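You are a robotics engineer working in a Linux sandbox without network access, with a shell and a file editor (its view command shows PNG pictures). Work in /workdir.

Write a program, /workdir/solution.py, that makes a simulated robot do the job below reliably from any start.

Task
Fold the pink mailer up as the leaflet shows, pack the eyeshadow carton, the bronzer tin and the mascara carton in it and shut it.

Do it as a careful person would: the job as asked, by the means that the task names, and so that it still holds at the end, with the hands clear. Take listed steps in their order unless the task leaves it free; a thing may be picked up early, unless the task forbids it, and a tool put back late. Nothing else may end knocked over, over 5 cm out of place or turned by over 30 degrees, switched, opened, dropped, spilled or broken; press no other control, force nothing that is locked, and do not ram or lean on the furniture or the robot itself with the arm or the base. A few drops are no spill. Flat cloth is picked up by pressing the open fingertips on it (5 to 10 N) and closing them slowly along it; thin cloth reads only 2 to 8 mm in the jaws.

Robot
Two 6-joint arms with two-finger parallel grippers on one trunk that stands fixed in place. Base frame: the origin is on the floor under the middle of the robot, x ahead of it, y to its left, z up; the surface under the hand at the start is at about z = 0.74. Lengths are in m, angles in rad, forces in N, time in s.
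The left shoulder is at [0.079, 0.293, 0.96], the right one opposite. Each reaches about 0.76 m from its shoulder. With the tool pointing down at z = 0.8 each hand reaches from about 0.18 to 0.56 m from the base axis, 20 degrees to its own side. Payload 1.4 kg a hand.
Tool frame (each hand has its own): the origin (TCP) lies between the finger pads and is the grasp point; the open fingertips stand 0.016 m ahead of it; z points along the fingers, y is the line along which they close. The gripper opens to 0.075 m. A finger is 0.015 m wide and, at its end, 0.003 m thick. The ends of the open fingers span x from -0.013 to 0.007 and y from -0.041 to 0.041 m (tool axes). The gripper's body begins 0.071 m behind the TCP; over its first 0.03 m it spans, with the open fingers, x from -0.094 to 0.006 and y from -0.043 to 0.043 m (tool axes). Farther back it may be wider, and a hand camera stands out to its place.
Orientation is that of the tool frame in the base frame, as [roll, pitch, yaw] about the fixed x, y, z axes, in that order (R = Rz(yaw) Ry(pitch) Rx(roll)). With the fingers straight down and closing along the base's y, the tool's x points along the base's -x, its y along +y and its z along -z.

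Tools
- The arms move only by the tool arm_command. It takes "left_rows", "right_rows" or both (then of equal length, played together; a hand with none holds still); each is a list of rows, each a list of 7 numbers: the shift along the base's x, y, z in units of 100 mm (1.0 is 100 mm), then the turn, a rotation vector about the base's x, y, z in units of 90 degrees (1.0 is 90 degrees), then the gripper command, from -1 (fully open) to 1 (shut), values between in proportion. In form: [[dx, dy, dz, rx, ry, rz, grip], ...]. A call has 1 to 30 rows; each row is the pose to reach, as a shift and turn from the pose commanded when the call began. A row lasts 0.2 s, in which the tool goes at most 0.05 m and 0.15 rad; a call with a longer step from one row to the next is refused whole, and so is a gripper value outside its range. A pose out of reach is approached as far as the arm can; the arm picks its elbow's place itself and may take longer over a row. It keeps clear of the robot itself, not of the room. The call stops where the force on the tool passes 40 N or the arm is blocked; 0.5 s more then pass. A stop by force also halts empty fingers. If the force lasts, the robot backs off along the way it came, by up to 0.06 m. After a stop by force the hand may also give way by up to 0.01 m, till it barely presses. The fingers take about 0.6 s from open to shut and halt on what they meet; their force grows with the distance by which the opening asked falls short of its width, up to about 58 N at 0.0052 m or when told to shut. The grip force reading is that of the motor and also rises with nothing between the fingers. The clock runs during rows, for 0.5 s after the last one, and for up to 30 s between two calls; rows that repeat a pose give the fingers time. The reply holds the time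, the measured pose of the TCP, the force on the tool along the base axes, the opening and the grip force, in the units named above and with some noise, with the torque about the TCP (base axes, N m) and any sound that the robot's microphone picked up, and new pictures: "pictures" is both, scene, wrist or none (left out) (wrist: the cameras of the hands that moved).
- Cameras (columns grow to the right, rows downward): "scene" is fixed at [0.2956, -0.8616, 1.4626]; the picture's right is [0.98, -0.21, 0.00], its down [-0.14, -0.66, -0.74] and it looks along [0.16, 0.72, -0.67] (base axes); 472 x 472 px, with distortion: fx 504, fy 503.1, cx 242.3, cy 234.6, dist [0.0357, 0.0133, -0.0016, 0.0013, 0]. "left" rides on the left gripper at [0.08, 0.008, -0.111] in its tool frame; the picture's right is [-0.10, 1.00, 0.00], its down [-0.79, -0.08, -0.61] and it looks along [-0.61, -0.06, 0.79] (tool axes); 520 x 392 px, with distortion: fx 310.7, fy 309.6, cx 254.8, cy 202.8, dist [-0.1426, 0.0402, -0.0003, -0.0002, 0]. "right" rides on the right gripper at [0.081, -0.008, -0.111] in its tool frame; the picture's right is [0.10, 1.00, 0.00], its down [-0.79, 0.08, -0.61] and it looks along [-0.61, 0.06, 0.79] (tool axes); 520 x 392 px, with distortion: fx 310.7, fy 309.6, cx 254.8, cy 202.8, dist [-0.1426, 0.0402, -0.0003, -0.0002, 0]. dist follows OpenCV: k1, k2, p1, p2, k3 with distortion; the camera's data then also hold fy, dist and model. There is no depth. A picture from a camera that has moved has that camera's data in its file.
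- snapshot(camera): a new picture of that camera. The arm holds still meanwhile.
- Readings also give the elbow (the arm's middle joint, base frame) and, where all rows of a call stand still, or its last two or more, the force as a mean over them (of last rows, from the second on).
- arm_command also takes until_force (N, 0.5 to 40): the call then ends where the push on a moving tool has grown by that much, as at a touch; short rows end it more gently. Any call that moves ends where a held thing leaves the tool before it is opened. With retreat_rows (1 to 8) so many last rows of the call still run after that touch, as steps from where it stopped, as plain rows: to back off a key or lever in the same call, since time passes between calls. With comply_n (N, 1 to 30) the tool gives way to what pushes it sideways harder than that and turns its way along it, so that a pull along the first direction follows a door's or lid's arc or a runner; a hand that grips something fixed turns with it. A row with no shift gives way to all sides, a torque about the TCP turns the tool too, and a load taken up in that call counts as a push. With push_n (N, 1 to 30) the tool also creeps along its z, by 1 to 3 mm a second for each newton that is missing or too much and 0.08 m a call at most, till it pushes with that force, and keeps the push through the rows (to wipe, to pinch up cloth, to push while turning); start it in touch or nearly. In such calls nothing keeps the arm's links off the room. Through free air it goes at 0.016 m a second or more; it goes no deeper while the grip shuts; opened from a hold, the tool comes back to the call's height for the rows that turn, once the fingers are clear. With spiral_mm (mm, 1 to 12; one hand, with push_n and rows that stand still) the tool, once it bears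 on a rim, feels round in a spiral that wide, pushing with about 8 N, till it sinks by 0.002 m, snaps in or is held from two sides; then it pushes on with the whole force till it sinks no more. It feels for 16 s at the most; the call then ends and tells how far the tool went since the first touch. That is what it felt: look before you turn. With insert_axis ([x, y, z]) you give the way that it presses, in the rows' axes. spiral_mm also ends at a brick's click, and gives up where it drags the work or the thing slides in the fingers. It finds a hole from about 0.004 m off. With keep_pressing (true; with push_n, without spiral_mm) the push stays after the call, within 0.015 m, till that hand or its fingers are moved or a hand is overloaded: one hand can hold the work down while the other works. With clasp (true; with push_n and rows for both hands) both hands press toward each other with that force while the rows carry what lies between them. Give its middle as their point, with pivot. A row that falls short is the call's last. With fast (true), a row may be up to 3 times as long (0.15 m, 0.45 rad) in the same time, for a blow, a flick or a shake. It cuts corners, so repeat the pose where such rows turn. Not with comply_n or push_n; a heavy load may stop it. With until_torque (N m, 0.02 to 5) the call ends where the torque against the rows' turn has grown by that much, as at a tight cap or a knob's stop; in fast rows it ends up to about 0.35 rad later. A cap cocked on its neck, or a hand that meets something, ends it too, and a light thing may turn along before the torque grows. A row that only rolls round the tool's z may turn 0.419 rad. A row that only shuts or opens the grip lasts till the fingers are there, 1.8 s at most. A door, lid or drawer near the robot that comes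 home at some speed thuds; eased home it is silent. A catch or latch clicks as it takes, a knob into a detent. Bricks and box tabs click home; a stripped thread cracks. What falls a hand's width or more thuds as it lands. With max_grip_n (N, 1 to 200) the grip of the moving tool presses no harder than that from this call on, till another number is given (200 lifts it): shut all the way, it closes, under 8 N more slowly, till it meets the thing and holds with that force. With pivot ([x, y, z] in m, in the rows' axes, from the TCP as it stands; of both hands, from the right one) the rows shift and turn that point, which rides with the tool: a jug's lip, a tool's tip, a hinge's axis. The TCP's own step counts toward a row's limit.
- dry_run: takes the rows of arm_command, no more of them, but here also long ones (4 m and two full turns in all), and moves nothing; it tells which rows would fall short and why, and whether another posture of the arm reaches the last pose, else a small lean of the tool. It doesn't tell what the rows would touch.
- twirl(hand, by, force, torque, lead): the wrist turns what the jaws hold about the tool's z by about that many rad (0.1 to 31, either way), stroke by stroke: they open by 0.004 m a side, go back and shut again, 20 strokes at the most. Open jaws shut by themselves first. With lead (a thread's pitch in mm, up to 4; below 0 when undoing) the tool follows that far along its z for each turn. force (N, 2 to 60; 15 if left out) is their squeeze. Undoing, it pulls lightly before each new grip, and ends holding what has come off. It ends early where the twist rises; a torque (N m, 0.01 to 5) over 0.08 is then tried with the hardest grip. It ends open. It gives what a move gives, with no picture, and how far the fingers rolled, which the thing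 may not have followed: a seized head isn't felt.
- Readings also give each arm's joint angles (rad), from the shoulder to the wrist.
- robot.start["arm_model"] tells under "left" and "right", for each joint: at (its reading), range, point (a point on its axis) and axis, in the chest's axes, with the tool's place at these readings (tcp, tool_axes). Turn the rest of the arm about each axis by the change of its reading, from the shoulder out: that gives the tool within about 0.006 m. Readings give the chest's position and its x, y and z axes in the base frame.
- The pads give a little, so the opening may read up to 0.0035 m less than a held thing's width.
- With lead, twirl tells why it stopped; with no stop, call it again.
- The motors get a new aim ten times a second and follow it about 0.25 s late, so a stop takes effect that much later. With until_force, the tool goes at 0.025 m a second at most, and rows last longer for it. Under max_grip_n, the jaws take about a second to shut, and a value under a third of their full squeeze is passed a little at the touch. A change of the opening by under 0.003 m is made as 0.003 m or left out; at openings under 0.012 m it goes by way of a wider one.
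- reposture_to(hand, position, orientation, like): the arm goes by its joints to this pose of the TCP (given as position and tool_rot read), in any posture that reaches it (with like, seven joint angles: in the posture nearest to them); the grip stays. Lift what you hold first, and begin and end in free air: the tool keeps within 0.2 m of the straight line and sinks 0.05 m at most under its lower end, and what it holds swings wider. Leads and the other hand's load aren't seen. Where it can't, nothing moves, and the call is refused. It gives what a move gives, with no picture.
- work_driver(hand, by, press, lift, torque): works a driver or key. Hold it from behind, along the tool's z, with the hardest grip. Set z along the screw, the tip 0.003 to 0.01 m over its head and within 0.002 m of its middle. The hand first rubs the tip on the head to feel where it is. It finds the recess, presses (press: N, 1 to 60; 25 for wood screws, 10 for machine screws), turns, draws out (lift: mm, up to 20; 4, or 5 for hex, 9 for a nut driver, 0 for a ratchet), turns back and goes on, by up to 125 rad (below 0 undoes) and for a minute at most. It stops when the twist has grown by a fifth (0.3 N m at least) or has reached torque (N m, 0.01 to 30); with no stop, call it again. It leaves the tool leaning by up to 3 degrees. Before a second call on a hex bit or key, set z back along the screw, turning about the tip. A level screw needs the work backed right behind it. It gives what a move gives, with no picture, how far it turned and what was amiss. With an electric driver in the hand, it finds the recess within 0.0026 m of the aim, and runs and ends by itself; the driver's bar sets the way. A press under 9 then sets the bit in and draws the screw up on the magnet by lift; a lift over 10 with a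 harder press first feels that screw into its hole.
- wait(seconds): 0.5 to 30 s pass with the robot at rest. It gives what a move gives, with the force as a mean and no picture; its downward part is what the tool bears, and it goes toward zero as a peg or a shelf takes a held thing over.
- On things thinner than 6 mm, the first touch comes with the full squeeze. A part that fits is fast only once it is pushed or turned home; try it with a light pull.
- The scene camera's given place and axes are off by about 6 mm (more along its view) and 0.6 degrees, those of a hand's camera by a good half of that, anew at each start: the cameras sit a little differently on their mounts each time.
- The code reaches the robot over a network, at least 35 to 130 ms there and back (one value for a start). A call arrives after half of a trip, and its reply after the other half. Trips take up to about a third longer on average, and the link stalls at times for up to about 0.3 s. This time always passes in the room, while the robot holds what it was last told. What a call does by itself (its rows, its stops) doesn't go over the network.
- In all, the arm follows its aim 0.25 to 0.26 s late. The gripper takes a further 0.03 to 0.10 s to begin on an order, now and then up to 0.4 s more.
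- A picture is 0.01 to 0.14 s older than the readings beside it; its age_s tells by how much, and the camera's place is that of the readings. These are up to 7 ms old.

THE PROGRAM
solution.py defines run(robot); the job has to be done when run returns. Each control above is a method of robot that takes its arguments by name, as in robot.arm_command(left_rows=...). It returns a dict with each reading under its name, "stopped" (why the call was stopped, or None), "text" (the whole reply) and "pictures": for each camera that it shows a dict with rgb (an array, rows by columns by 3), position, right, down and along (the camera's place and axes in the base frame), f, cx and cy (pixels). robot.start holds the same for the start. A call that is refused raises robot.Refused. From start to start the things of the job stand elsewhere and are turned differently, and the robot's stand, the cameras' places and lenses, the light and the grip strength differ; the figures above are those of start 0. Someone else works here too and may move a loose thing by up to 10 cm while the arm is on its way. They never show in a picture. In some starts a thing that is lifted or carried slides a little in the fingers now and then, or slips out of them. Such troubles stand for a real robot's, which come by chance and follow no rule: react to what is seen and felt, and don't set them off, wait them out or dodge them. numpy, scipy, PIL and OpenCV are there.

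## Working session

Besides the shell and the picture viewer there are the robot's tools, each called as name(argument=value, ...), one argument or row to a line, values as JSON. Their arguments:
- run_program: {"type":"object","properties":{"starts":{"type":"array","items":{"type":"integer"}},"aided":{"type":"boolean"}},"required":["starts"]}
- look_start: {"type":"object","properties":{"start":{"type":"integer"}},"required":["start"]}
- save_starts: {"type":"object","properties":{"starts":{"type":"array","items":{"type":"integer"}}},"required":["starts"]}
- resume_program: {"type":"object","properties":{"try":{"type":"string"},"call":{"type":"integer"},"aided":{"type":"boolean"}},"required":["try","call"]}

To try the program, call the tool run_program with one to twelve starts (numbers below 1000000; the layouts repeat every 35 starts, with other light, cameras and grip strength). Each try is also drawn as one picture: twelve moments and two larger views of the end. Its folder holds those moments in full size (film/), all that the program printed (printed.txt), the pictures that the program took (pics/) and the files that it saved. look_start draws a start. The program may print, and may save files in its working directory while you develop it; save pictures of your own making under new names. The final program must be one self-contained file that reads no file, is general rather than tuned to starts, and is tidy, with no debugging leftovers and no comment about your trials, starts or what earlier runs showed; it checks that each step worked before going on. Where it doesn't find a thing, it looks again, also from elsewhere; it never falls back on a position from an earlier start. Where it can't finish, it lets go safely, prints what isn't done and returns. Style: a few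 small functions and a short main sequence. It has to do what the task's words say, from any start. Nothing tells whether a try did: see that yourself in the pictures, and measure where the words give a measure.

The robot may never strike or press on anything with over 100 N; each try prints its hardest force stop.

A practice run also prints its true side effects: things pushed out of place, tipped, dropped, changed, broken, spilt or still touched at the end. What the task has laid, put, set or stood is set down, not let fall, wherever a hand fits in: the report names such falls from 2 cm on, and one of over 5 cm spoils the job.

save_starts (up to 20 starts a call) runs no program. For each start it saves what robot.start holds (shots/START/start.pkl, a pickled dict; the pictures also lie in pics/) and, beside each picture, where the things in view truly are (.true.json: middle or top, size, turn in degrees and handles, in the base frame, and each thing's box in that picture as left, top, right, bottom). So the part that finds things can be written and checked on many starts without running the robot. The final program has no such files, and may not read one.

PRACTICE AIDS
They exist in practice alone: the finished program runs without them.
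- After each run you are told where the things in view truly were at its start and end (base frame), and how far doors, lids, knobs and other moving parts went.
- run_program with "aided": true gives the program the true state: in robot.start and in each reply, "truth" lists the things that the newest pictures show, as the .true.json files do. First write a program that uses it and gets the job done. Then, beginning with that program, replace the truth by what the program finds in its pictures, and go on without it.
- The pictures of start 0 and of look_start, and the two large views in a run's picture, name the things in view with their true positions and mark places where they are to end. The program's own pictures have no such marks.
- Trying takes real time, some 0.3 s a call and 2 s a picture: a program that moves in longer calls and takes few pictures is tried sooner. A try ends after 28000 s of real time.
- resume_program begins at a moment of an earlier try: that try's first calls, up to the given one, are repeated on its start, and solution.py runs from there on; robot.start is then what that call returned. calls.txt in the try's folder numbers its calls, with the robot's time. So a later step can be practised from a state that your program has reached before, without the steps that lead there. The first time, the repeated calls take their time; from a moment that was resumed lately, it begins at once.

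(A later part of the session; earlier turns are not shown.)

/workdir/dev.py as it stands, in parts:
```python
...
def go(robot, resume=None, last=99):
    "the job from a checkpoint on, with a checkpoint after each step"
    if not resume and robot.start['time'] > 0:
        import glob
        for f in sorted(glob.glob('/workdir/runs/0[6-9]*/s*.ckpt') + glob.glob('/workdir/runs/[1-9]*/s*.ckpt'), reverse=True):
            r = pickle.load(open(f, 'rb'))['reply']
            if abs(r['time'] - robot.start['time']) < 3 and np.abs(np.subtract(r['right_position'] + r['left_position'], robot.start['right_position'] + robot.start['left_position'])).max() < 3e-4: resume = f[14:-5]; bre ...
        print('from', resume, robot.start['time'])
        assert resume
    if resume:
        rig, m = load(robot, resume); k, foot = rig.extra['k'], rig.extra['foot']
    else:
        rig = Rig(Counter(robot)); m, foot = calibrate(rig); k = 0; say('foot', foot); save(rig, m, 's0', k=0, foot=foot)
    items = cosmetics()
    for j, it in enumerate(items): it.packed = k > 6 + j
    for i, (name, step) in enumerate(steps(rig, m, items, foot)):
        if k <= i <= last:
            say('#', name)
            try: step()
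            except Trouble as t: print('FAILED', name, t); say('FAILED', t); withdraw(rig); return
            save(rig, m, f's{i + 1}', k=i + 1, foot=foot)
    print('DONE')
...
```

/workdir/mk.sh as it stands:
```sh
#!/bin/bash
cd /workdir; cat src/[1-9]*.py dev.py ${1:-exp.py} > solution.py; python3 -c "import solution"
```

```bash
cd /workdir; grep -h -E "FAULT|TROUBLE|G[0-9]+ w" runs/07[23]*/log.txt | sed -E 's/ a[0-9.]+ b/ b/g; s/ u[0-9.]+ z[-0-9.]+//g' | cut -c1-330; grep -E "FAULT|TROUBLE" -B2 -A3 runs/070_start10/log.txt | cut -c1-260
```

```text
249 FAULT stopped in row 7 (right hand): the force on the tool passed its limit at 40 N (the readings are from after the stop); the commanded pose is now the measured one [[0.57, 0.38, 2.74, -0.52, 1.83, 1.8], [0.29, 0.66, 1.87, 0.6, 1.46, -1.32]]
249 TROUBLE stopped in row 7 (right hand): the force on the tool passed its limit at 40 N (the readings are from after the stop); the commanded pose is now the measured one 
375 G18 w8.8 b69.7 c0 | w17.8 b69.3 c0 l[-91.  13.  17.] e[-1. -3. -3.] LIW=110 LWT=69
380 G7 w9.2 b72.7 c0 | w9.2 b90.3 c2 | seated w18.5 b90.3 c2 l[-93.   9.   9.] e[ 1. -7. -1.] BW=88 FW=88 LIW=90 LWT=90
401 G24 w8.8 b72.5 c2 | w17.8 b79.5 c2 r[93. 15. 19.] e[ 2. -1. -1.] RBE=90 RIW=100 RWT=80
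404 G7 w9.0 b81.1 c4 | seated w18.1 b90.7 c4 r[97. 10.  8.] e[ 3. -6. -2.] RIW=89 RWT=91
130 down -12 r[ 21. -86.   2.] e[-1.  2.  1.] shut 72.2 r[ 22. -87.   2.] e[-0.  2.  1.] > w 51.7 r[ 20. -76.  18.] e[-2.  5. -4.] @366,0,1,-134,0 FW=9
136 == 358,5,-134 err -0,1,-0.9 | @358,7,1,-133,0
147 TROUBLE stopped in row 13 (right hand): the force on the tool passed its limit at 40 N (the readings are from after the stop); the commanded pose is now the measured one @364,2,1,-133,0 FW=32
159 == 365,-1,-134 err -0,1,-0.0 | FW=13
169 down -15 r[ 21. -85.   2.] e[-1.  2.  1.] shut 72.5 r[ 21. -85.   2.] e[-1.  2.  1.] > w 65.9 r[ 21. -81.  22.] e[-1. -1. -0.] @368,-1,0,-134,0 FW=48
175 == 368,-3,-134 err -0,1,-0.2 | FW=25
```

```bash
cd /workdir; sed -i 's/max() < 3e-4: resume/max() < 2e-3: resume/' dev.py; ./mk.sh; head -16 runs/072_start10/log.txt | cut -c1-200; grep "==" runs/072_start10/log.txt | tail -7 | cut -c1-200; tail -4 runs/072_start10/log.txt | cut -c1-250
```

```text
# the ears
227 pinched 2.3 l[ -2. -73.  41.] e[-2. -1. -4.] @334,11,0,-114,0 BW=94 FW=70 LBE=-33 LFE=-14 RBE=-25 RFE=-14 eyes=309,383,8,110,0 bron=551,309,8,3,0 masc=306,-363,9,117,0
234 == 420,1,-90 err 2,-0,-0.9 | @417,4,0,-89,0 BW=90 FW=88
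238 left front ear l[-61. -38.  16.] e[ 0. -3. -1.] FW=80 LFE=156
245 == 420,1,-90 err 3,-0,-0.8 | LFE=93
249 FAULT stopped in row 7 (right hand): the force on the tool passed its limit at 40 N (the readings are from after the stop); the commanded pose is now the measured one [[0.57, 0.38, 2.74, -0.52, 1.
249 TROUBLE stopped in row 7 (right hand): the force on the tool passed its limit at 40 N (the readings are from after the stop); the commanded pose is now the measured one 
261 == 420,1,-90 err 2,-0,-0.8 LBE:-37/-33 | 
265 right front ear r[ 62. -39.  17.] e[ 0. -2. -3.] RFE=158
272 == 419,1,-90 err 1,-0,-1.0 RBE:-29/-25 | RFE=94
275 pinched 2.3 l[  1. -66.  42.] e[ 1. -1. -4.] 
282 == 377,-1,-90 err 2,-0,0.0 | @375,2,0,-90,0 FW=88
286 left back ear l[-57.  39.  22.] e[5. 4. 5.] BW=77 LBE=159 LFE=108
293 == 375,-2,-90 err 0,-1,-0.8 LFE:90/76 LBE:101/95 | LBE=95 LFE=76
297 right back ear r[59. 42. 25.] e[-2.  5.  4.] @373,2,1,-90,0 BW=73 FW=84 RBE=156 RFE=99
304 == 375,-2,-90 err 0,-1,0.1 LFE:85/76 LBE:101/95 | FW=82 RBE=93 RFE=88
445 == 381,0,-90 err 3,0,0.1 | 
466 == 377,-0,-88 err 3,0,0.2 | 
487 == 372,0,-86 err 3,0,-0.8 | 
501 == 372,0,-86 err 3,0,0.2 | LLW=94 lid=-2
515 == 370,0,-86 err 3,0,0.3 | lid=-1 RLW=94
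533 == 366,-0,-85 err 0,-0,-0.5 | BW=89 lid=-1 TF=58
545 == 359,3,-84 err 0,5,-0.1 | 
533 == 366,-0,-85 err 0,-0,-0.5 | BW=89 lid=-1 TF=58
# shutting the lid
538 lid down r[-29. -46.  74.] e[ 6.  8. -2.] @358,1,0,-84,0 BW=91 lid=91 TF=88 eyes=358,-31,11,95,0 bron=354,44,11,-68,0 masc=403,1,12,-84,0
545 == 359,3,-84 err 0,5,-0.1 | 
```

View /workdir/runs/072_start10/film.png

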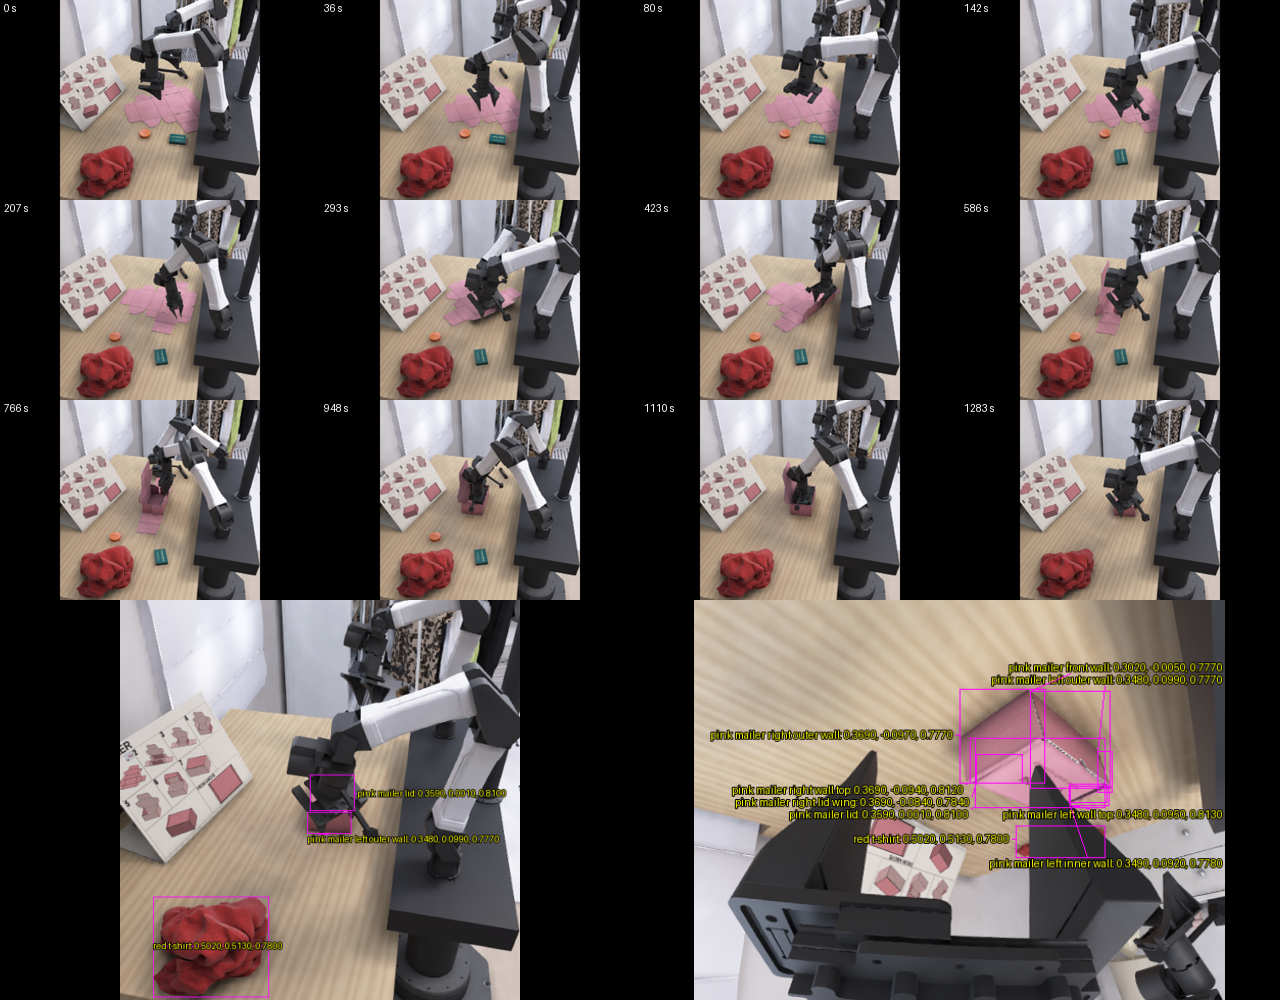

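run_program(
  starts=[31,16,6,25,27,1],
  aided=true,
)

```text
start 31: the program ran to its end; ended at 1317 s after 538 calls; force stops 2, the hardest at 40 N; side effects: none; picture: runs/074_start31/film.png
truly, at the start (base frame, m): pink mailer middle [0.438, -0.15, 0.741], turned -103.0 degrees; eyeshadow carton middle [0.371, 0.277, 0.748], turned -73.0 degrees; pink mailer inside top [0.442, -0.151, 0.743], turned -103.0 degrees; bronzer tin middle [0.547, 0.261, 0.748], turned -26.0 degrees; mascara carton middle [0.435, -0.456, 0.749], turned -31.0 degrees; pink mailer right front ear middle [0.323, -0.246, 0.741], turned to -0.0 degrees (shut 90.0, open 0.0); pink mailer front wall middle [0.349, -0.129, 0.741], turned to 0.0 degrees (shut 90.0, open 0.0); pink mailer right outer wall middle [0.408, -0.28, 0.741], turned to -0.0 degrees (shut 90.0, open 0.0); pink mailer right wall top middle [0.399, -0.318, 0.741], turned to 0.0 degrees (shut 90.0, open 0.0); pink mailer left front ear middle [0.378, -0.012, 0.741], turned to -0.0 degrees (shut 90.0, open 0.0); pink mailer right inner wall middle [0.39, -0.355, 0.741], turned to 0.0 degrees (shut 90.0, open 0.0); pink mailer right back ear middle [0.499, -0.287, 0.741], turned to 0.0 degrees (shut 90.0, open 0.0); pink mailer back wall middle [0.528, -0.171, 0.741], turned to -0.0 degrees (shut 90.0, open 0.0); pink mailer left outer wall middle [0.469, -0.019, 0.741], turned to -0.0 degrees (shut 90.0, open 0.0); pink mailer left wall top middle [0.478, 0.018, 0.741], turned to 0.0 degrees (shut 90.0, open 0.0); pink mailer left inner wall middle [0.487, 0.056, 0.741], turned to 0.0 degrees (shut 90.0, open 0.0)
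truly, at the end (base frame, m): pink mailer right wall top middle [0.387, -0.099, 0.813], turned to 90.2 degrees (shut 90.0, open 0.0); pink mailer left wall top middle [0.382, 0.091, 0.813], turned to 89.5 degrees (shut 90.0, open 0.0); pink mailer right outer wall middle [0.387, -0.102, 0.777], turned to 89.6 degrees (shut 90.0, open 0.0); pink mailer right inner wall middle [0.387, -0.095, 0.778], turned to 89.2 degrees (shut 90.0, open 0.0); pink mailer right lid wing middle [0.388, -0.09, 0.784], turned to 91.4 degrees (shut 90.0, open 0.0); pink mailer left outer wall middle [0.382, 0.095, 0.777], turned to 89.6 degrees (shut 90.0, open 0.0); pink mailer left inner wall middle [0.382, 0.087, 0.778], turned to 89.9 degrees (shut 90.0, open 0.0); pink mailer left lid wing middle [0.384, 0.082, 0.784], turned to 93.2 degrees (shut 90.0, open 0.0); pink mailer lid middle [0.385, -0.004, 0.81], turned to 91.5 degrees (shut 90.0, open 0.0); pink mailer front wall middle [0.327, -0.005, 0.777], turned to 89.4 degrees (shut 90.0, open 0.0); red t-shirt middle [0.653, 0.514, 0.784], its own corners (two of the hem, then the upper outer ends) [[0.66, 0.42, 0.743], [0.634, 0.524, 0.742], [0.781, 0.433, 0.752], [0.593, 0.445, 0.741]], the middle of its top edge [0.684, 0.624, 0.745], 12% lying open
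truly, parts that move: pink mailer right front ear turns from 90 (shut) to 0 (open) degrees: -0 at the start, -60.1 to 156.4 on the way, 89.5 at the end; pink mailer front wall turns from 90 (shut) to 0 (open) degrees: 0 at the start, 0 to 155.6 on the way, 89.4 at the end; pink mailer right outer wall turns from 90 (shut) to 0 (open) degrees: -0 at the start, -0.2 to 90.4 on the way, 89.6 at the end; pink mailer right wall top turns from 90 (shut) to 0 (open) degrees: 0 at the start, -0.1 to 99.2 on the way, 90.2 at the end; pink mailer left front ear turns from 90 (shut) to 0 (open) degrees: -0 at the start, -60.1 to 155.5 on the way, 89.5 at the end; pink mailer right inner wall turns from 90 (shut) to 0 (open) degrees: 0 at the start, 0 to 108.7 on the way, 89.2 at the end; pink mailer right back ear turns from 90 (shut) to 0 (open) degrees: 0 at the start, -37.9 to 167.7 on the way, 89.5 at the end; pink mailer back wall turns from 90 (shut) to 0 (open) degrees: -0 at the start, -0 to 150.7 on the way, 90.9 at the end
[s0 call 53 t=78]
66 TROUBLE the eyeshadow carton is not in the fingers
[s1 call 100 t=182]
117 TROUBLE stopped in row 15 (right hand): the force on the tool passed its limit at 40 N (the readings are from 
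[s2 call 191 t=419]
[s3 call 218 t=504]
[s4 call 292 t=732]
[s5 call 330 t=817]
344 TROUBLE stopped in row 5 (left hand): the force on the tool passed its limit at 40 N (the readings are from af
[s6 call 404 t=993]
[s7 call 438 t=1063]
[s8 call 459 t=1103]
[s9 call 480 t=1144]
[s10 call 526 t=1274]
[s11 call 538 t=1317]
DONE

start 16: the program ran to its end; ended at 773 s after 378 calls; force stops 0; side effects: none; picture: runs/074_start16/film.png
truly, at the start (base frame, m): pink mailer middle [0.329, -0.028, 0.741], turned -77.0 degrees; eyeshadow carton middle [0.259, 0.306, 0.748], turned 174.0 degrees; pink mailer inside top [0.332, -0.028, 0.743], turned -77.0 degrees; bronzer tin middle [0.431, 0.3, 0.748], turned 150.0 degrees; mascara carton middle [0.296, -0.439, 0.749], turned -146.0 degrees; pink mailer right front ear middle [0.267, -0.166, 0.741], turned to -0.0 degrees (shut 90.0, open 0.0); pink mailer right outer wall middle [0.358, -0.159, 0.741], turned to -0.0 degrees (shut 90.0, open 0.0); pink mailer left inner wall middle [0.282, 0.177, 0.741], turned to 0.0 degrees (shut 90.0, open 0.0); pink mailer left wall top middle [0.29, 0.14, 0.741], turned to 0.0 degrees (shut 90.0, open 0.0); pink mailer right wall top middle [0.367, -0.197, 0.741], turned to 0.0 degrees (shut 90.0, open 0.0); pink mailer front wall middle [0.239, -0.049, 0.741], turned to 0.0 degrees (shut 90.0, open 0.0); pink mailer left outer wall middle [0.299, 0.102, 0.741], turned to -0.0 degrees (shut 90.0, open 0.0); pink mailer right inner wall middle [0.376, -0.234, 0.741], turned to 0.0 degrees (shut 90.0, open 0.0); pink mailer left back ear middle [0.39, 0.109, 0.741], turned to 0.0 degrees (shut 90.0, open 0.0); pink mailer right back ear middle [0.444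, -0.125, 0.741], turned to 0.0 degrees (shut 90.0, open 0.0); pink mailer left front ear middle [0.213, 0.069, 0.741], turned to -0.0 degrees (shut 90.0, open 0.0)
truly, at the end (base frame, m): pink mailer middle [0.342, 0.003, 0.742], turned -121.0 degrees; eyeshadow carton middle [0.319, 0.389, 0.748], turned 144.0 degrees; pink mailer inside top [0.345, 0.001, 0.743], turned -121.0 degrees; bronzer tin middle [0.455, 0.375, 0.748], turned 136.0 degrees; mascara carton middle [0.322, -0.439, 0.749], turned 149.0 degrees; pink mailer right lid wing middle [0.324, -0.119, 0.867], turned to 0.1 degrees (shut 90.0, open 0.0); pink mailer right back ear middle [0.336, -0.131, 0.776], turned to -23.1 degrees (shut 90.0, open 0.0); pink mailer right inner wall middle [0.233, -0.178, 0.742], turned to 0.1 degrees (shut 90.0, open 0.0); pink mailer tuck flap middle [0.378, -0.018, 0.954], turned to -0.0 degrees (shut 90.0, open 0.0); pink mailer right wall top middle [0.253, -0.145, 0.742], turned to 0.3 degrees (shut 90.0, open 0.0); pink mailer left front ear middle [0.34, 0.143, 0.772], turned to -13.1 degrees (shut 90.0, open 0.0); pink mailer right outer wall middle [0.273, -0.112, 0.742], turned to -0.0 degrees (shut 90.0, open 0.0); pink mailer left lid wing middle [0.441, 0.076, 0.867], turned to 0.0 degrees (shut 90.0, open 0.0); pink mailer lid middle [0.383, -0.021, 0.867], turned to -0.1 degrees (shut 90.0, open 0.0); pink mailer right front ear middle [0.217, -0.061, 0.772], turned to -13.1 degrees (shut 90.0, open 0.0); pink mailer left inner wall middle [0.451, 0.184, 0.742], turned to 0.2 degrees (shut 90.0, open 0.0)
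truly, parts that move: pink mailer right front ear turns from 90 (shut) to 0 (open) degrees: -0 at the start, -27.9 to -0 on the way, -13.1 at the end; pink mailer right outer wall turns from 90 (shut) to 0 (open) degrees: -0 at the start, -1.1 to 0.1 on the way, -0 at the end; pink mailer left inner wall turns from 90 (shut) to 0 (open) degrees: 0 at the start, 0 to 0.3 on the way, 0.2 at the end; pink mailer left wall top turns from 90 (shut) to 0 (open) degrees: 0 at the start, -0.3 to 0.2 on the way, -0.1 at the end; pink mailer right wall top turns from 90 (shut) to 0 (open) degrees: 0 at the start, -0.1 to 0.3 on the way, 0.3 at the end; pink mailer front wall turns from 90 (shut) to 0 (open) degrees: 0 at the start, 0 to 147.2 on the way, 69.9 at the end; pink mailer left outer wall turns from 90 (shut) to 0 (open) degrees: -0 at the start, -0.2 to 0.3 on the way, 0 at the end; pink mailer right inner wall turns from 90 (shut) to 0 (open) degrees: 0 at the start, -0.4 to 0.1 on the way, 0.1 at the end
[s0 call 53 t=72]
121 TROUBLE a finger has landed on the bronzer tin
[s1 call 166 t=299]
[s2 call 257 t=549]
[s3 call 294 t=653]
298 TROUBLE left hand out of reach, approached as far as the arm can: row 3 (row 3: the arm would meet the robot's
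313 TROUBLE left hand out of reach, approached as far as the arm can: row 3 (row 3: the arm would meet the robot's
329 TROUBLE left hand out of reach, approached as far as the arm can: row 3 (row 3: the arm would meet the robot's
344 TROUBLE left hand out of reach, approached as far as the arm can: row 3 (row 3: the arm would meet the robot's
359 TROUBLE left hand out of reach, approached as far as the arm can: row 3 (row 3: the arm would meet the robot's
FAILED the ears left hand out of reach, approached as far as the arm can: row 3 (row 3: the arm would meet the robot's body; short by 0.013 m and 0.0 rad)

start 6: the program ran to its end; ended at 1383 s after 572 calls; force stops 0; side effects: none; picture: runs/074_start6/film.png
truly, at the start (base frame, m): pink mailer middle [0.288, -0.096, 0.741], turned -86.0 degrees; eyeshadow carton middle [0.281, 0.271, 0.748], turned 91.0 degrees; pink mailer inside top [0.292, -0.096, 0.743], turned -86.0 degrees; bronzer tin middle [0.402, 0.28, 0.748], turned 133.0 degrees; mascara carton middle [0.337, -0.458, 0.749], turned -115.0 degrees; pink mailer left outer wall middle [0.279, 0.038, 0.741], turned to -0.0 degrees (shut 90.0, open 0.0); pink mailer left wall top middle [0.276, 0.077, 0.741], turned to 0.0 degrees (shut 90.0, open 0.0); pink mailer right outer wall middle [0.298, -0.229, 0.741], turned to -0.0 degrees (shut 90.0, open 0.0); pink mailer right wall top middle [0.3, -0.268, 0.741], turned to 0.0 degrees (shut 90.0, open 0.0); pink mailer right back ear middle [0.387, -0.209, 0.741], turned to 0.0 degrees (shut 90.0, open 0.0); pink mailer left inner wall middle [0.274, 0.115, 0.741], turned to 0.0 degrees (shut 90.0, open 0.0); pink mailer left front ear middle [0.19, 0.018, 0.741], turned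 to -0.0 degrees (shut 90.0, open 0.0); pink mailer right inner wall middle [0.303, -0.306, 0.741], turned to 0.0 degrees (shut 90.0, open 0.0); pink mailer left back ear middle [0.37, 0.03, 0.741], turned to 0.0 degrees (shut 90.0, open 0.0); pink mailer right front ear middle [0.206, -0.222, 0.741], turned to -0.0 degrees (shut 90.0, open 0.0); pink mailer back wall middle [0.38, -0.089, 0.741], turned to -0.0 degrees (shut 90.0, open 0.0)
truly, at the end (base frame, m): pink mailer right wall top middle [0.385, -0.097, 0.812], turned to 90.7 degrees (shut 90.0, open 0.0); pink mailer left wall top middle [0.37, 0.093, 0.813], turned to 88.8 degrees (shut 90.0, open 0.0); pink mailer right outer wall middle [0.385, -0.1, 0.777], turned to 89.6 degrees (shut 90.0, open 0.0); pink mailer left outer wall middle [0.37, 0.096, 0.777], turned to 89.6 degrees (shut 90.0, open 0.0); pink mailer right inner wall middle [0.384, -0.093, 0.777], turned to 88.7 degrees (shut 90.0, open 0.0); pink mailer right lid wing middle [0.386, -0.087, 0.784], turned to 94.6 degrees (shut 90.0, open 0.0); pink mailer left inner wall middle [0.371, 0.089, 0.778], turned to 90.6 degrees (shut 90.0, open 0.0); pink mailer lid middle [0.378, -0.002, 0.81], turned to 91.4 degrees (shut 90.0, open 0.0); pink mailer front wall middle [0.321, -0.006, 0.777], turned to 89.3 degrees (shut 90.0, open 0.0); red t-shirt middle [0.502, 0.513, 0.78], its own corners (two of the hem, then the upper outer ends) [[0.511, 0.419, 0.742], [0.484, 0.524, 0.742], [0.632, 0.434, 0.752], [0.443, 0.445, 0.741]], the middle of its top edge [0.534, 0.624, 0.745], 12% lying open
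truly, parts that move: pink mailer left outer wall turns from 90 (shut) to 0 (open) degrees: -0 at the start, -0.3 to 90.9 on the way, 89.6 at the end; pink mailer left wall top turns from 90 (shut) to 0 (open) degrees: 0 at the start, -0.3 to 90.9 on the way, 88.8 at the end; pink mailer right outer wall turns from 90 (shut) to 0 (open) degrees: -0 at the start, -0.2 to 90.4 on the way, 89.6 at the end; pink mailer right wall top turns from 90 (shut) to 0 (open) degrees: 0 at the start, -0.1 to 99.4 on the way, 90.7 at the end; pink mailer right back ear turns from 90 (shut) to 0 (open) degrees: 0 at the start, -53.1 to 155.4 on the way, 89.5 at the end; pink mailer left inner wall turns from 90 (shut) to 0 (open) degrees: 0 at the start, -0.1 to 109.5 on the way, 90.6 at the end; pink mailer left front ear turns from 90 (shut) to 0 (open) degrees: -0 at the start, -50.8 to 156.9 on the way, 89.5 at the end; pink mailer right inner wall turns from 90 (shut) to 0 (open) degrees: 0 at the start, -0.1 to 107.7 on the way, 88.7 at the end
[s0 call 53 t=74]
[s1 call 113 t=201]
[s2 call 194 t=430]
[s3 call 231 t=531]
[s4 call 305 t=754]
[s5 call 343 t=838]
[s6 call 404 t=984]
[s7 call 444 t=1060]
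[s8 call 465 t=1101]
[s9 call 486 t=1138]
[s10 call 560 t=1341]
[s11 call 572 t=1383]
DONE

start 25: the program ran to its end; ended at 665 s after 314 calls; force stops 0; side effects: none; picture: runs/074_start25/film.png
truly, at the start (base frame, m): pink mailer middle [0.286, -0.059, 0.741], turned -74.0 degrees; eyeshadow carton middle [0.325, 0.337, 0.748], turned -82.0 degrees; pink mailer inside top [0.29, -0.058, 0.743], turned -74.0 degrees; bronzer tin middle [0.464, 0.262, 0.748], turned 4.0 degrees; mascara carton middle [0.375, -0.383, 0.749], turned -95.0 degrees; pink mailer right outer wall middle [0.323, -0.188, 0.741], turned to -0.0 degrees (shut 90.0, open 0.0); pink mailer left back ear middle [0.34, 0.081, 0.741], turned to 0.0 degrees (shut 90.0, open 0.0); pink mailer left lid wing middle [0.43, 0.1, 0.741], turned to 0.0 degrees (shut 90.0, open 0.0); pink mailer right back ear middle [0.406, -0.15, 0.741], turned to 0.0 degrees (shut 90.0, open 0.0); pink mailer right front ear middle [0.232, -0.2, 0.741], turned to -0.0 degrees (shut 90.0, open 0.0); pink mailer right wall top middle [0.334, -0.226, 0.741], turned to 0.0 degrees (shut 90.0, open 0.0); pink mailer back wall middle [0.375, -0.034, 0.741], turned to -0.0 degrees (shut 90.0, open 0.0); pink mailer front wall middle [0.198, -0.085, 0.741], turned to 0.0 degrees (shut 90.0, open 0.0); pink mailer left inner wall middle [0.228, 0.143, 0.741], turned to 0.0 degrees (shut 90.0, open 0.0); pink mailer left wall top middle [0.238, 0.107, 0.741], turned to 0.0 degrees (shut 90.0, open 0.0); pink mailer right inner wall middle [0.344, -0.262, 0.741], turned to 0.0 degrees (shut 90.0, open 0.0)
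truly, at the end (base frame, m): pink mailer middle [0.341, 0.002, 0.741], turned -114.0 degrees; eyeshadow carton middle [0.333, 0.37, 0.748], turned 29.0 degrees; pink mailer inside top [0.345, 0.001, 0.743], turned -114.0 degrees; bronzer tin middle [0.557, 0.292, 0.748], turned 24.0 degrees; mascara carton middle [0.376, -0.384, 0.749], turned 179.0 degrees; pink mailer right lid wing middle [0.335, -0.119, 0.866], turned to 0.1 degrees (shut 90.0, open 0.0); pink mailer right inner wall middle [0.257, -0.191, 0.742], turned to -0.0 degrees (shut 90.0, open 0.0); pink mailer right back ear middle [0.353, -0.131, 0.777], turned to -27.3 degrees (shut 90.0, open 0.0); pink mailer right wall top middle [0.272, -0.156, 0.742], turned to 0.1 degrees (shut 90.0, open 0.0); pink mailer left lid wing middle [0.426, 0.089, 0.866], turned to 0.1 degrees (shut 90.0, open 0.0); pink mailer tuck flap middle [0.372, -0.011, 0.953], turned to -0.1 degrees (shut 90.0, open 0.0); pink mailer left front ear middle [0.322, 0.141, 0.772], turned to -13.0 degrees (shut 90.0, open 0.0); pink mailer right outer wall middle [0.288, -0.121, 0.742], turned to 0.1 degrees (shut 90.0, open 0.0); pink mailer right front ear middle [0.226, -0.078, 0.772], turned to -13.0 degrees (shut 90.0, open 0.0); pink mailer lid middle [0.381, -0.015, 0.867], turned to 0.1 degrees (shut 90.0, open 0.0); pink mailer left inner wall middle [0.426, 0.196, 0.742], turned to 0.3 degrees (shut 90.0, open 0.0)
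truly, parts that move: pink mailer right outer wall turns from 90 (shut) to 0 (open) degrees: -0 at the start, -0 to 0.7 on the way, 0.1 at the end; pink mailer left back ear turns from 90 (shut) to 0 (open) degrees: 0 at the start, -67.6 to 0.2 on the way, -35.4 at the end; pink mailer left lid wing turns from 90 (shut) to 0 (open) degrees: 0 at the start, 0 to 0.1 on the way, 0.1 at the end; pink mailer right back ear turns from 90 (shut) to 0 (open) degrees: 0 at the start, -67.6 to 0 on the way, -27.3 at the end; pink mailer right front ear turns from 90 (shut) to 0 (open) degrees: -0 at the start, -27.9 to 0.6 on the way, -13 at the end; pink mailer right wall top turns from 90 (shut) to 0 (open) degrees: 0 at the start, 0 to 0.1 on the way, 0.1 at the end; pink mailer back wall turns from 90 (shut) to 0 (open) degrees: -0 at the start, -0.1 to 159.1 on the way, 96.2 at the end; pink mailer front wall turns from 90 (shut) to 0 (open) degrees: 0 at the start, 0 to 147.2 on the way, 70 at the end
[s0 call 52 t=73]
[s1 call 111 t=210]
[s2 call 195 t=440]
[s3 call 232 t=544]
236 TROUBLE left hand out of reach, approached as far as the arm can: row 3 (row 3: the arm would meet the robot's
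251 TROUBLE left hand out of reach, approached as far as the arm can: row 3 (row 3: the arm would meet the robot's
266 TROUBLE left hand out of reach, approached as far as the arm can: row 3 (row 3: the arm would meet the robot's
281 TROUBLE left hand out of reach, approached as far as the arm can: row 3 (row 3: the arm would meet the robot's
296 TROUBLE left hand out of reach, approached as far as the arm can: row 3 (row 3: the arm would meet the robot's
FAILED the ears left hand out of reach, approached as far as the arm can: row 3 (row 3: the arm would meet the robot's body; short by 0.011 m and 0.0 rad)

start 27: the program ran to its end; ended at 1415 s after 591 calls; force stops 0; side effects: none; picture: runs/074_start27/film.png
truly, at the start (base frame, m): pink mailer middle [0.319, 0.083, 0.741], turned -117.0 degrees; eyeshadow carton middle [0.319, 0.452, 0.748], turned 143.0 degrees; pink mailer inside top [0.323, 0.082, 0.743], turned -117.0 degrees; bronzer tin middle [0.367, 0.349, 0.748], turned 9.0 degrees; mascara carton middle [0.358, -0.285, 0.749], turned -126.0 degrees; pink mailer right outer wall middle [0.258, -0.036, 0.741], turned to -0.0 degrees (shut 90.0, open 0.0); pink mailer left front ear middle [0.294, 0.232, 0.741], turned to -0.0 degrees (shut 90.0, open 0.0); pink mailer right wall top middle [0.24, -0.07, 0.741], turned to 0.0 degrees (shut 90.0, open 0.0); pink mailer right back ear middle [0.345, -0.065, 0.741], turned to 0.0 degrees (shut 90.0, open 0.0); pink mailer right front ear middle [0.184, 0.018, 0.741], turned to -0.0 degrees (shut 90.0, open 0.0); pink mailer left outer wall middle [0.381, 0.203, 0.741], turned to -0.0 degrees (shut 90.0, open 0.0); pink mailer right inner wall middle [0.223, -0.104,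 0.741], turned to 0.0 degrees (shut 90.0, open 0.0); pink mailer left wall top middle [0.398, 0.237, 0.741], turned to 0.0 degrees (shut 90.0, open 0.0); pink mailer left inner wall middle [0.416, 0.271, 0.741], turned to 0.0 degrees (shut 90.0, open 0.0); pink mailer back wall middle [0.401, 0.041, 0.741], turned to -0.0 degrees (shut 90.0, open 0.0); pink mailer front wall middle [0.238, 0.125, 0.741], turned to 0.0 degrees (shut 90.0, open 0.0)
truly, at the end (base frame, m): pink mailer left wall top middle [0.376, 0.094, 0.813], turned to 89.9 degrees (shut 90.0, open 0.0); pink mailer right wall top middle [0.383, -0.096, 0.813], turned to 90.3 degrees (shut 90.0, open 0.0); pink mailer left outer wall middle [0.375, 0.098, 0.777], turned to 89.6 degrees (shut 90.0, open 0.0); pink mailer right outer wall middle [0.384, -0.099, 0.777], turned to 89.6 degrees (shut 90.0, open 0.0); pink mailer left inner wall middle [0.376, 0.091, 0.778], turned to 89.5 degrees (shut 90.0, open 0.0); pink mailer right inner wall middle [0.383, -0.092, 0.778], turned to 89.1 degrees (shut 90.0, open 0.0); pink mailer left lid wing middle [0.378, 0.085, 0.784], turned to 92.8 degrees (shut 90.0, open 0.0); pink mailer lid middle [0.38, -0.001, 0.81], turned to 91.4 degrees (shut 90.0, open 0.0); pink mailer front wall middle [0.323, -0.003, 0.777], turned to 89.3 degrees (shut 90.0, open 0.0); red t-shirt middle [0.502, 0.614, 0.784], its own corners (two of the hem, then the upper outer ends) [[0.51, 0.52, 0.743], [0.484, 0.624, 0.742], [0.631, 0.533, 0.752], [0.443, 0.545, 0.741]], the middle of its top edge [0.534, 0.724, 0.745], 12% lying open
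truly, parts that move: pink mailer right outer wall turns from 90 (shut) to 0 (open) degrees: -0 at the start, -0.1 to 90.4 on the way, 89.6 at the end; pink mailer left front ear turns from 90 (shut) to 0 (open) degrees: -0 at the start, -28.7 to 157.5 on the way, 89.5 at the end; pink mailer right wall top turns from 90 (shut) to 0 (open) degrees: 0 at the start, -0.1 to 98.9 on the way, 90.3 at the end; pink mailer right back ear turns from 90 (shut) to 0 (open) degrees: 0 at the start, -56.5 to 158.2 on the way, 89.5 at the end; pink mailer right front ear turns from 90 (shut) to 0 (open) degrees: -0 at the start, -28.7 to 156.6 on the way, 89.5 at the end; pink mailer left outer wall turns from 90 (shut) to 0 (open) degrees: -0 at the start, -0.3 to 90.9 on the way, 89.6 at the end; pink mailer right inner wall turns from 90 (shut) to 0 (open) degrees: 0 at the start, 0 to 107.4 on the way, 89.1 at the end; pink mailer left wall top turns from 90 (shut) to 0 (open) degrees: 0 at the start, -0.3 to 91 on the way, 89.9 at the end
[s0 call 53 t=74]
89 TROUBLE the bronzer tin is not in the fingers
[s1 call 128 t=228]
[s2 call 237 t=522]
[s3 call 274 t=626]
[s4 call 348 t=851]
[s5 call 386 t=935]
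[s6 call 447 t=1084]
[s7 call 485 t=1159]
[s8 call 512 t=1213]
[s9 call 533 t=1250]
[s10 call 579 t=1373]
[s11 call 591 t=1415]
DONE

start 1: the program ran to its end; ended at 1236 s after 512 calls; force stops 0; side effects: none; picture: runs/074_start1/film.png
truly, at the start (base frame, m): pink mailer middle [0.399, 0.072, 0.741], turned -122.0 degrees; eyeshadow carton middle [0.328, 0.341, 0.748], turned -81.0 degrees; pink mailer inside top [0.402, 0.07, 0.743], turned -122.0 degrees; bronzer tin middle [0.516, 0.394, 0.748], turned -129.0 degrees; mascara carton middle [0.434, -0.413, 0.749], turned 70.0 degrees; pink mailer right wall top middle [0.308, -0.075, 0.741], turned to 0.0 degrees (shut 90.0, open 0.0); pink mailer right outer wall middle [0.328, -0.042, 0.741], turned to -0.0 degrees (shut 90.0, open 0.0); pink mailer right front ear middle [0.258, 0.018, 0.741], turned to -0.0 degrees (shut 90.0, open 0.0); pink mailer right inner wall middle [0.287, -0.107, 0.741], turned to 0.0 degrees (shut 90.0, open 0.0); pink mailer left front ear middle [0.385, 0.222, 0.741], turned to -0.0 degrees (shut 90.0, open 0.0); pink mailer front wall middle [0.321, 0.121, 0.741], turned to 0.0 degrees (shut 90.0, open 0.0); pink mailer right back ear middle [0.412, -0.077, 0.741], turned to 0.0 degrees (shut 90.0, open 0.0); pink mailer left outer wall middle [0.469, 0.186, 0.741], turned to -0.0 degrees (shut 90.0, open 0.0); pink mailer left wall top middle [0.49, 0.219, 0.741], turned to 0.0 degrees (shut 90.0, open 0.0); pink mailer left inner wall middle [0.51, 0.252, 0.741], turned to 0.0 degrees (shut 90.0, open 0.0); pink mailer back wall middle [0.477, 0.024, 0.741], turned to -0.0 degrees (shut 90.0, open 0.0)
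truly, at the end (base frame, m): pink mailer right wall top middle [0.381, -0.097, 0.813], turned to 89.8 degrees (shut 90.0, open 0.0); pink mailer left wall top middle [0.365, 0.093, 0.813], turned to 90.3 degrees (shut 90.0, open 0.0); pink mailer right outer wall middle [0.381, -0.1, 0.777], turned to 89.6 degrees (shut 90.0, open 0.0); pink mailer left outer wall middle [0.364, 0.096, 0.777], turned to 89.6 degrees (shut 90.0, open 0.0); pink mailer right inner wall middle [0.38, -0.093, 0.778], turned to 89.7 degrees (shut 90.0, open 0.0); pink mailer right lid wing middle [0.381, -0.087, 0.784], turned to 93.0 degrees (shut 90.0, open 0.0); pink mailer left inner wall middle [0.365, 0.089, 0.778], turned to 89.1 degrees (shut 90.0, open 0.0); pink mailer left lid wing middle [0.367, 0.083, 0.784], turned to 92.9 degrees (shut 90.0, open 0.0); pink mailer lid middle [0.373, -0.002, 0.81], turned to 91.4 degrees (shut 90.0, open 0.0); pink mailer front wall middle [0.316, -0.007, 0.777], turned to 89.3 degrees (shut 90.0, open 0.0); pink mailer back wall middle [0.428, 0.003, 0.777], turned to 91.0 degrees (shut 90.0, open 0.0); red t-shirt middle [0.603, 0.564, 0.784], its own corners (two of the hem, then the upper outer ends) [[0.61, 0.47, 0.743], [0.584, 0.574, 0.742], [0.731, 0.483, 0.752], [0.543, 0.495, 0.741]], the middle of its top edge [0.634, 0.674, 0.745], 11% lying open
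truly, parts that move: pink mailer right wall top turns from 90 (shut) to 0 (open) degrees: 0 at the start, -0.1 to 99.2 on the way, 89.8 at the end; pink mailer right outer wall turns from 90 (shut) to 0 (open) degrees: -0 at the start, -0.1 to 90.4 on the way, 89.6 at the end; pink mailer right front ear turns from 90 (shut) to 0 (open) degrees: -0 at the start, -51.8 to 158.9 on the way, 89.5 at the end; pink mailer right inner wall turns from 90 (shut) to 0 (open) degrees: 0 at the start, 0 to 107.2 on the way, 89.7 at the end; pink mailer left front ear turns from 90 (shut) to 0 (open) degrees: -0 at the start, -51.8 to 155 on the way, 89.5 at the end; pink mailer front wall turns from 90 (shut) to 0 (open) degrees: 0 at the start, 0 to 153.2 on the way, 89.3 at the end; pink mailer right back ear turns from 90 (shut) to 0 (open) degrees: 0 at the start, -37.7 to 143.5 on the way, 89.5 at the end; pink mailer left outer wall turns from 90 (shut) to 0 (open) degrees: -0 at the start, -0.1 to 90.9 on the way, 89.6 at the end
[s0 call 53 t=76]
66 TROUBLE the eyeshadow carton is not in the fingers
[s1 call 100 t=178]
[s2 call 167 t=361]
[s3 call 194 t=443]
[s4 call 268 t=665]
[s5 call 306 t=749]
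[s6 call 361 t=884]
[s7 call 412 t=991]
[s8 call 433 t=1031]
[s9 call 454 t=1070]
[s10 call 500 t=1194]
[s11 call 512 t=1236]
DONE
```

```bash
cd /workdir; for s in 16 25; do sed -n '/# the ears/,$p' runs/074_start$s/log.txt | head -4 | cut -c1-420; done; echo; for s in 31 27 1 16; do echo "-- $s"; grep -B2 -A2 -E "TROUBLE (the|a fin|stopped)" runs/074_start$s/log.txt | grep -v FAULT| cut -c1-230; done
```

```text
# the ears
298 FAULT left hand out of reach, approached as far as the arm can: row 3 (row 3: the arm would meet the robot's body; short by 0.012 m and 0.0 rad) [[1.11, 0.21, 2.3, 0.3, 1.75, -1.03]]
298 TROUBLE left hand out of reach, approached as far as the arm can: row 3 (row 3: the arm would meet the robot's body; short by 0.012 m and 0.0 rad) 
309 == 339,6,-120 err 0,-0,0.6 | 
# the ears
236 FAULT left hand out of reach, approached as far as the arm can: row 3 (row 3: the arm would meet the robot's body; short by 0.009 m and 0.0 rad) [[1.14, 0.26, 2.24, 0.33, 1.75, -0.82]]
236 TROUBLE left hand out of reach, approached as far as the arm can: row 3 (row 3: the arm would meet the robot's body; short by 0.009 m and 0.0 rad) 
247 == 342,9,-112 err -2,2,1.6 | 

-- 31
58 items [ 429. -459.  149.] [366. 271. 107.] [542. 256. 109.] 
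66 picked eyeshadow carton w18.0 h3.3 eyes=380,330,8,-73,0
66 TROUBLE the eyeshadow carton is not in the fingers 
80 items [ 428. -458.  149.] [375. 325. 107.] [542. 256.  96.] 
88 picked eyeshadow carton w50.8 h3.4 eyes=380,331,32,-73,0
--
109 == 380,-6,-121 err 0,-0,-0.0 | 
117 TROUBLE stopped in row 15 (right hand): the force on the tool passed its limit at 40 N (the readings are from after the stop); the commanded pose is now the measured one @392,-5,1,-121,0 FW=7
129 == 386,-9,-121 err 0,-0,0.3 | @394,-6,1,-121,0
132 dragged l[-152.  -58.    1.] e[-0.  5.  1.] r[159.  71.   0.] e[7. 8. 0.] @390,-7,1,-119,0
--
340 == 422,-1,-90 err 4,-1,-0.2 LFE:84/78 | @426,3,0,-90,0 FW=91 LOW=8
344 TROUBLE stopped in row 5 (left hand): the force on the tool passed its limit at 40 N (the readings are from after the stop); the commanded pose is now the measured one 
356 == 422,-1,-90 err 3,-1,-0.2 LFE:85/78 | 
363 rolled w34.1 l[-82.  17.  22.] e[5. 1. 5.] FW=86 LBE=90 LFE=92 LIW=84 LOW=89 LWT=73
-- 27
82 items [ 341. -360.  180.] [310. 447. 143.] [359. 343.  80.] 
89 picked bronzer tin w18.0 h1.6 bron=280,321,8,9,0
89 TROUBLE the bronzer tin is not in the fingers 
106 items [ 340. -358.  180.] [311. 447. 144.] [272. 315.  87.] 
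113 picked bronzer tin w52.2 h1.1 bron=281,321,31,9,0
-- 1
58 items [ 434. -414.   69.] [335. 338.  99.] [520. 389.  98.] 
66 picked eyeshadow carton w14.9 h3.1 eyes=403,346,8,-80,0
66 TROUBLE the eyeshadow carton is not in the fingers 
80 items [ 434. -414.   69.] [409. 343. 100.] [520. 390.  20.] 
88 picked eyeshadow carton w50.8 h3.5 eyes=402,346,29,-80,0
-- 16
103 set eyeshadow carton w51.0 e[-1. -0.  5.] eyes=319,389,8,144,0
116 items [ 325. -432.  149.] [313. 391. 145.] [426. 303. 140.] 
121 TROUBLE a finger has landed on the bronzer tin bron=400,252,8,148,0
140 items [ 325. -433.  149.] [314. 391. 145.] [396. 254.  63.] 
148 picked bronzer tin w51.8 h3.5 bron=399,251,32,148,0
```

```bash
cd /workdir; sed -n '/# the lid/,$p' runs/074_start6/log.txt | cut -c1-200; echo; sed -n '/# the front wall/,/# the back/p' runs/074_start27/log.txt | sed -E 's/r\[[^]]*\] e\[[^]]*\]//g' | cut -c1-150; sed -n '/# packing the masc/,/# packing the eye/p' runs/074_start1/log.txt | cut -c1-200; sed -n '/# packing the eye/,/# packing the br/p' runs/074_start27/log.txt | cut -c1-200
```

```text
# the lid's wings and flap
492 left wing l[-49.  39. 120.] e[ 0.  1. -1.] LLW=156 lid=-4
500 == 378,-2,-87 err 4,-2,-0.9 | LLW=93 lid=-2
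506 right wing r[ 50.  39. 121.] e[ 1.  1. -1.] lid=-4 RLW=156
514 == 377,-2,-87 err 4,-1,-0.9 RLW:40/93 | lid=-2 RLW=93
520 right wing r[ 50.  38. 121.] e[ 1.  2. -1.] RLW=158 masc=420,2,12,-87,0
528 == 378,-2,-87 err 4,-2,-0.8 RLW:40/94 | RLW=94
534 right wing r[ 50.  39. 121.] e[ 1.  2. -1.] @378,2,0,-86,0 RLW=158
542 == 379,-2,-87 err 4,-1,-1.3 RLW:90/95 LLW:89/93 | RLW=95 eyes=377,-28,11,93,0
550 flap bent 2.3 r[ 27.  62. 184.] e[ 2. -2.  5.] @383,1,0,-87,0 BW=85 lid=-12 TF=96 eyes=382,-29,11,92,0 bron=378,48,11,79,0 masc=426,0,12,-88,0
560 == 381,-4,-88 err 0,-2,-1.1 | BW=89 lid=-0 TF=56
# shutting the lid
565 lid down r[-28. -51.  73.] e[ 7.  4. -2.] @377,-2,0,-86,0 BW=91 lid=91 TF=88 eyes=377,-33,11,94,0 bron=372,45,11,80,0 masc=420,-2,12,-87,0
572 == 377,-6,-87 err 3,-1,-0.7 lid:86/91 | 

# the front wall
132 dragged l[-155.  -66.    3.] e[-3. -3.  3.]  @365,8,1,-136,0
137 == 354,8,-136 err -1,1,-0.3 | 
147 down -15  shut 73.8  > w 46.8  @369,5,1,-136,0 FW=4
153 == 347,12,-136 err -2,1,0.2 | @358,12,1,-136,0
156 dragged l[-154.  -57.    4.] e[-2.  7.  4.]  @367,2,1,-137,0
161 == 356,2,-137 err -2,1,-0.3 | 
171 down -15  shut 73.8  > w 16.9  
177 == 354,4,-137 err -2,1,0.2 | @365,4,1,-137,0
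187 down -15  shut 74.2  > w 46.4  @367,3,1,-137,0 FW=7
193 == 352,5,-136 err -1,1,-0.4 | @363,5,1,-136,0
203 down -15  shut 74.2  > w 67.7  @368,2,0,-136,0 FW=34
209 == 357,2,-136 err -2,1,-0.4 | FW=15
219 down -15  shut 71.3  > w 64.4  @372,-2,0,-136,0 FW=50
225 == 361,-3,-136 err -1,1,-0.4 | FW=27
230 front l[-54. -17.  33.] e[ 1. -5.  4.] FW=144 LFE=-18 RFE=-18
237 == 364,-4,-137 err 0,-1,0.3 | FW=88 LFE=-14 RFE=-14
# the back wall
# packing the mascara carton
364 pinched 2.3 l[ -3. -57.  42.] e[-3. -1. -5.] @417,3,1,-90,0 FW=90
371 == 380,-2,-90 err 3,-1,-0.0 | @375,1,0,-90,0
376 items [ 432. -408.   68.] [402. 309.   0.] [520. 390.   5.] 
384 picked eyeshadow carton w51.0 h2.8 eyes=393,313,30,1,0
386 set eyeshadow carton w51.0 e[-0.  0.  6.] eyes=396,379,8,0,0
393 items [ 432. -408.   68.] [402. 375. 179.] [520. 390.  65.] 
400 picked mascara carton w19.5 h3.9 masc=430,-407,32,69,0
405 set mascara carton w19.5 e[-2. -1.  2.] masc=412,-3,15,90,21
409 inside mascara carton 0.52 [18 40] masc=415,-3,12,90,0
412 == 381,-2,-90 err 4,-1,0.0 | 
# packing the eyeshadow carton
# packing the eyeshadow carton
493 items [310. 447. 144.] [388. 387. 148.] 
500 picked eyeshadow carton w51.1 h1.9 eyes=318,452,31,143,0
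505 set eyeshadow carton w51.1 e[ 2. -3.  4.] BW=88 lid=-9 eyes=383,-31,12,91,1
509 inside eyeshadow carton 1.08 [32 -9] @384,2,0,-89,0 lid=-1 eyes=381,-31,11,91,0 masc=425,-2,12,-88,0
512 == 378,0,-89 err 3,-1,-0.2 | 
# packing the bronzer tin
```

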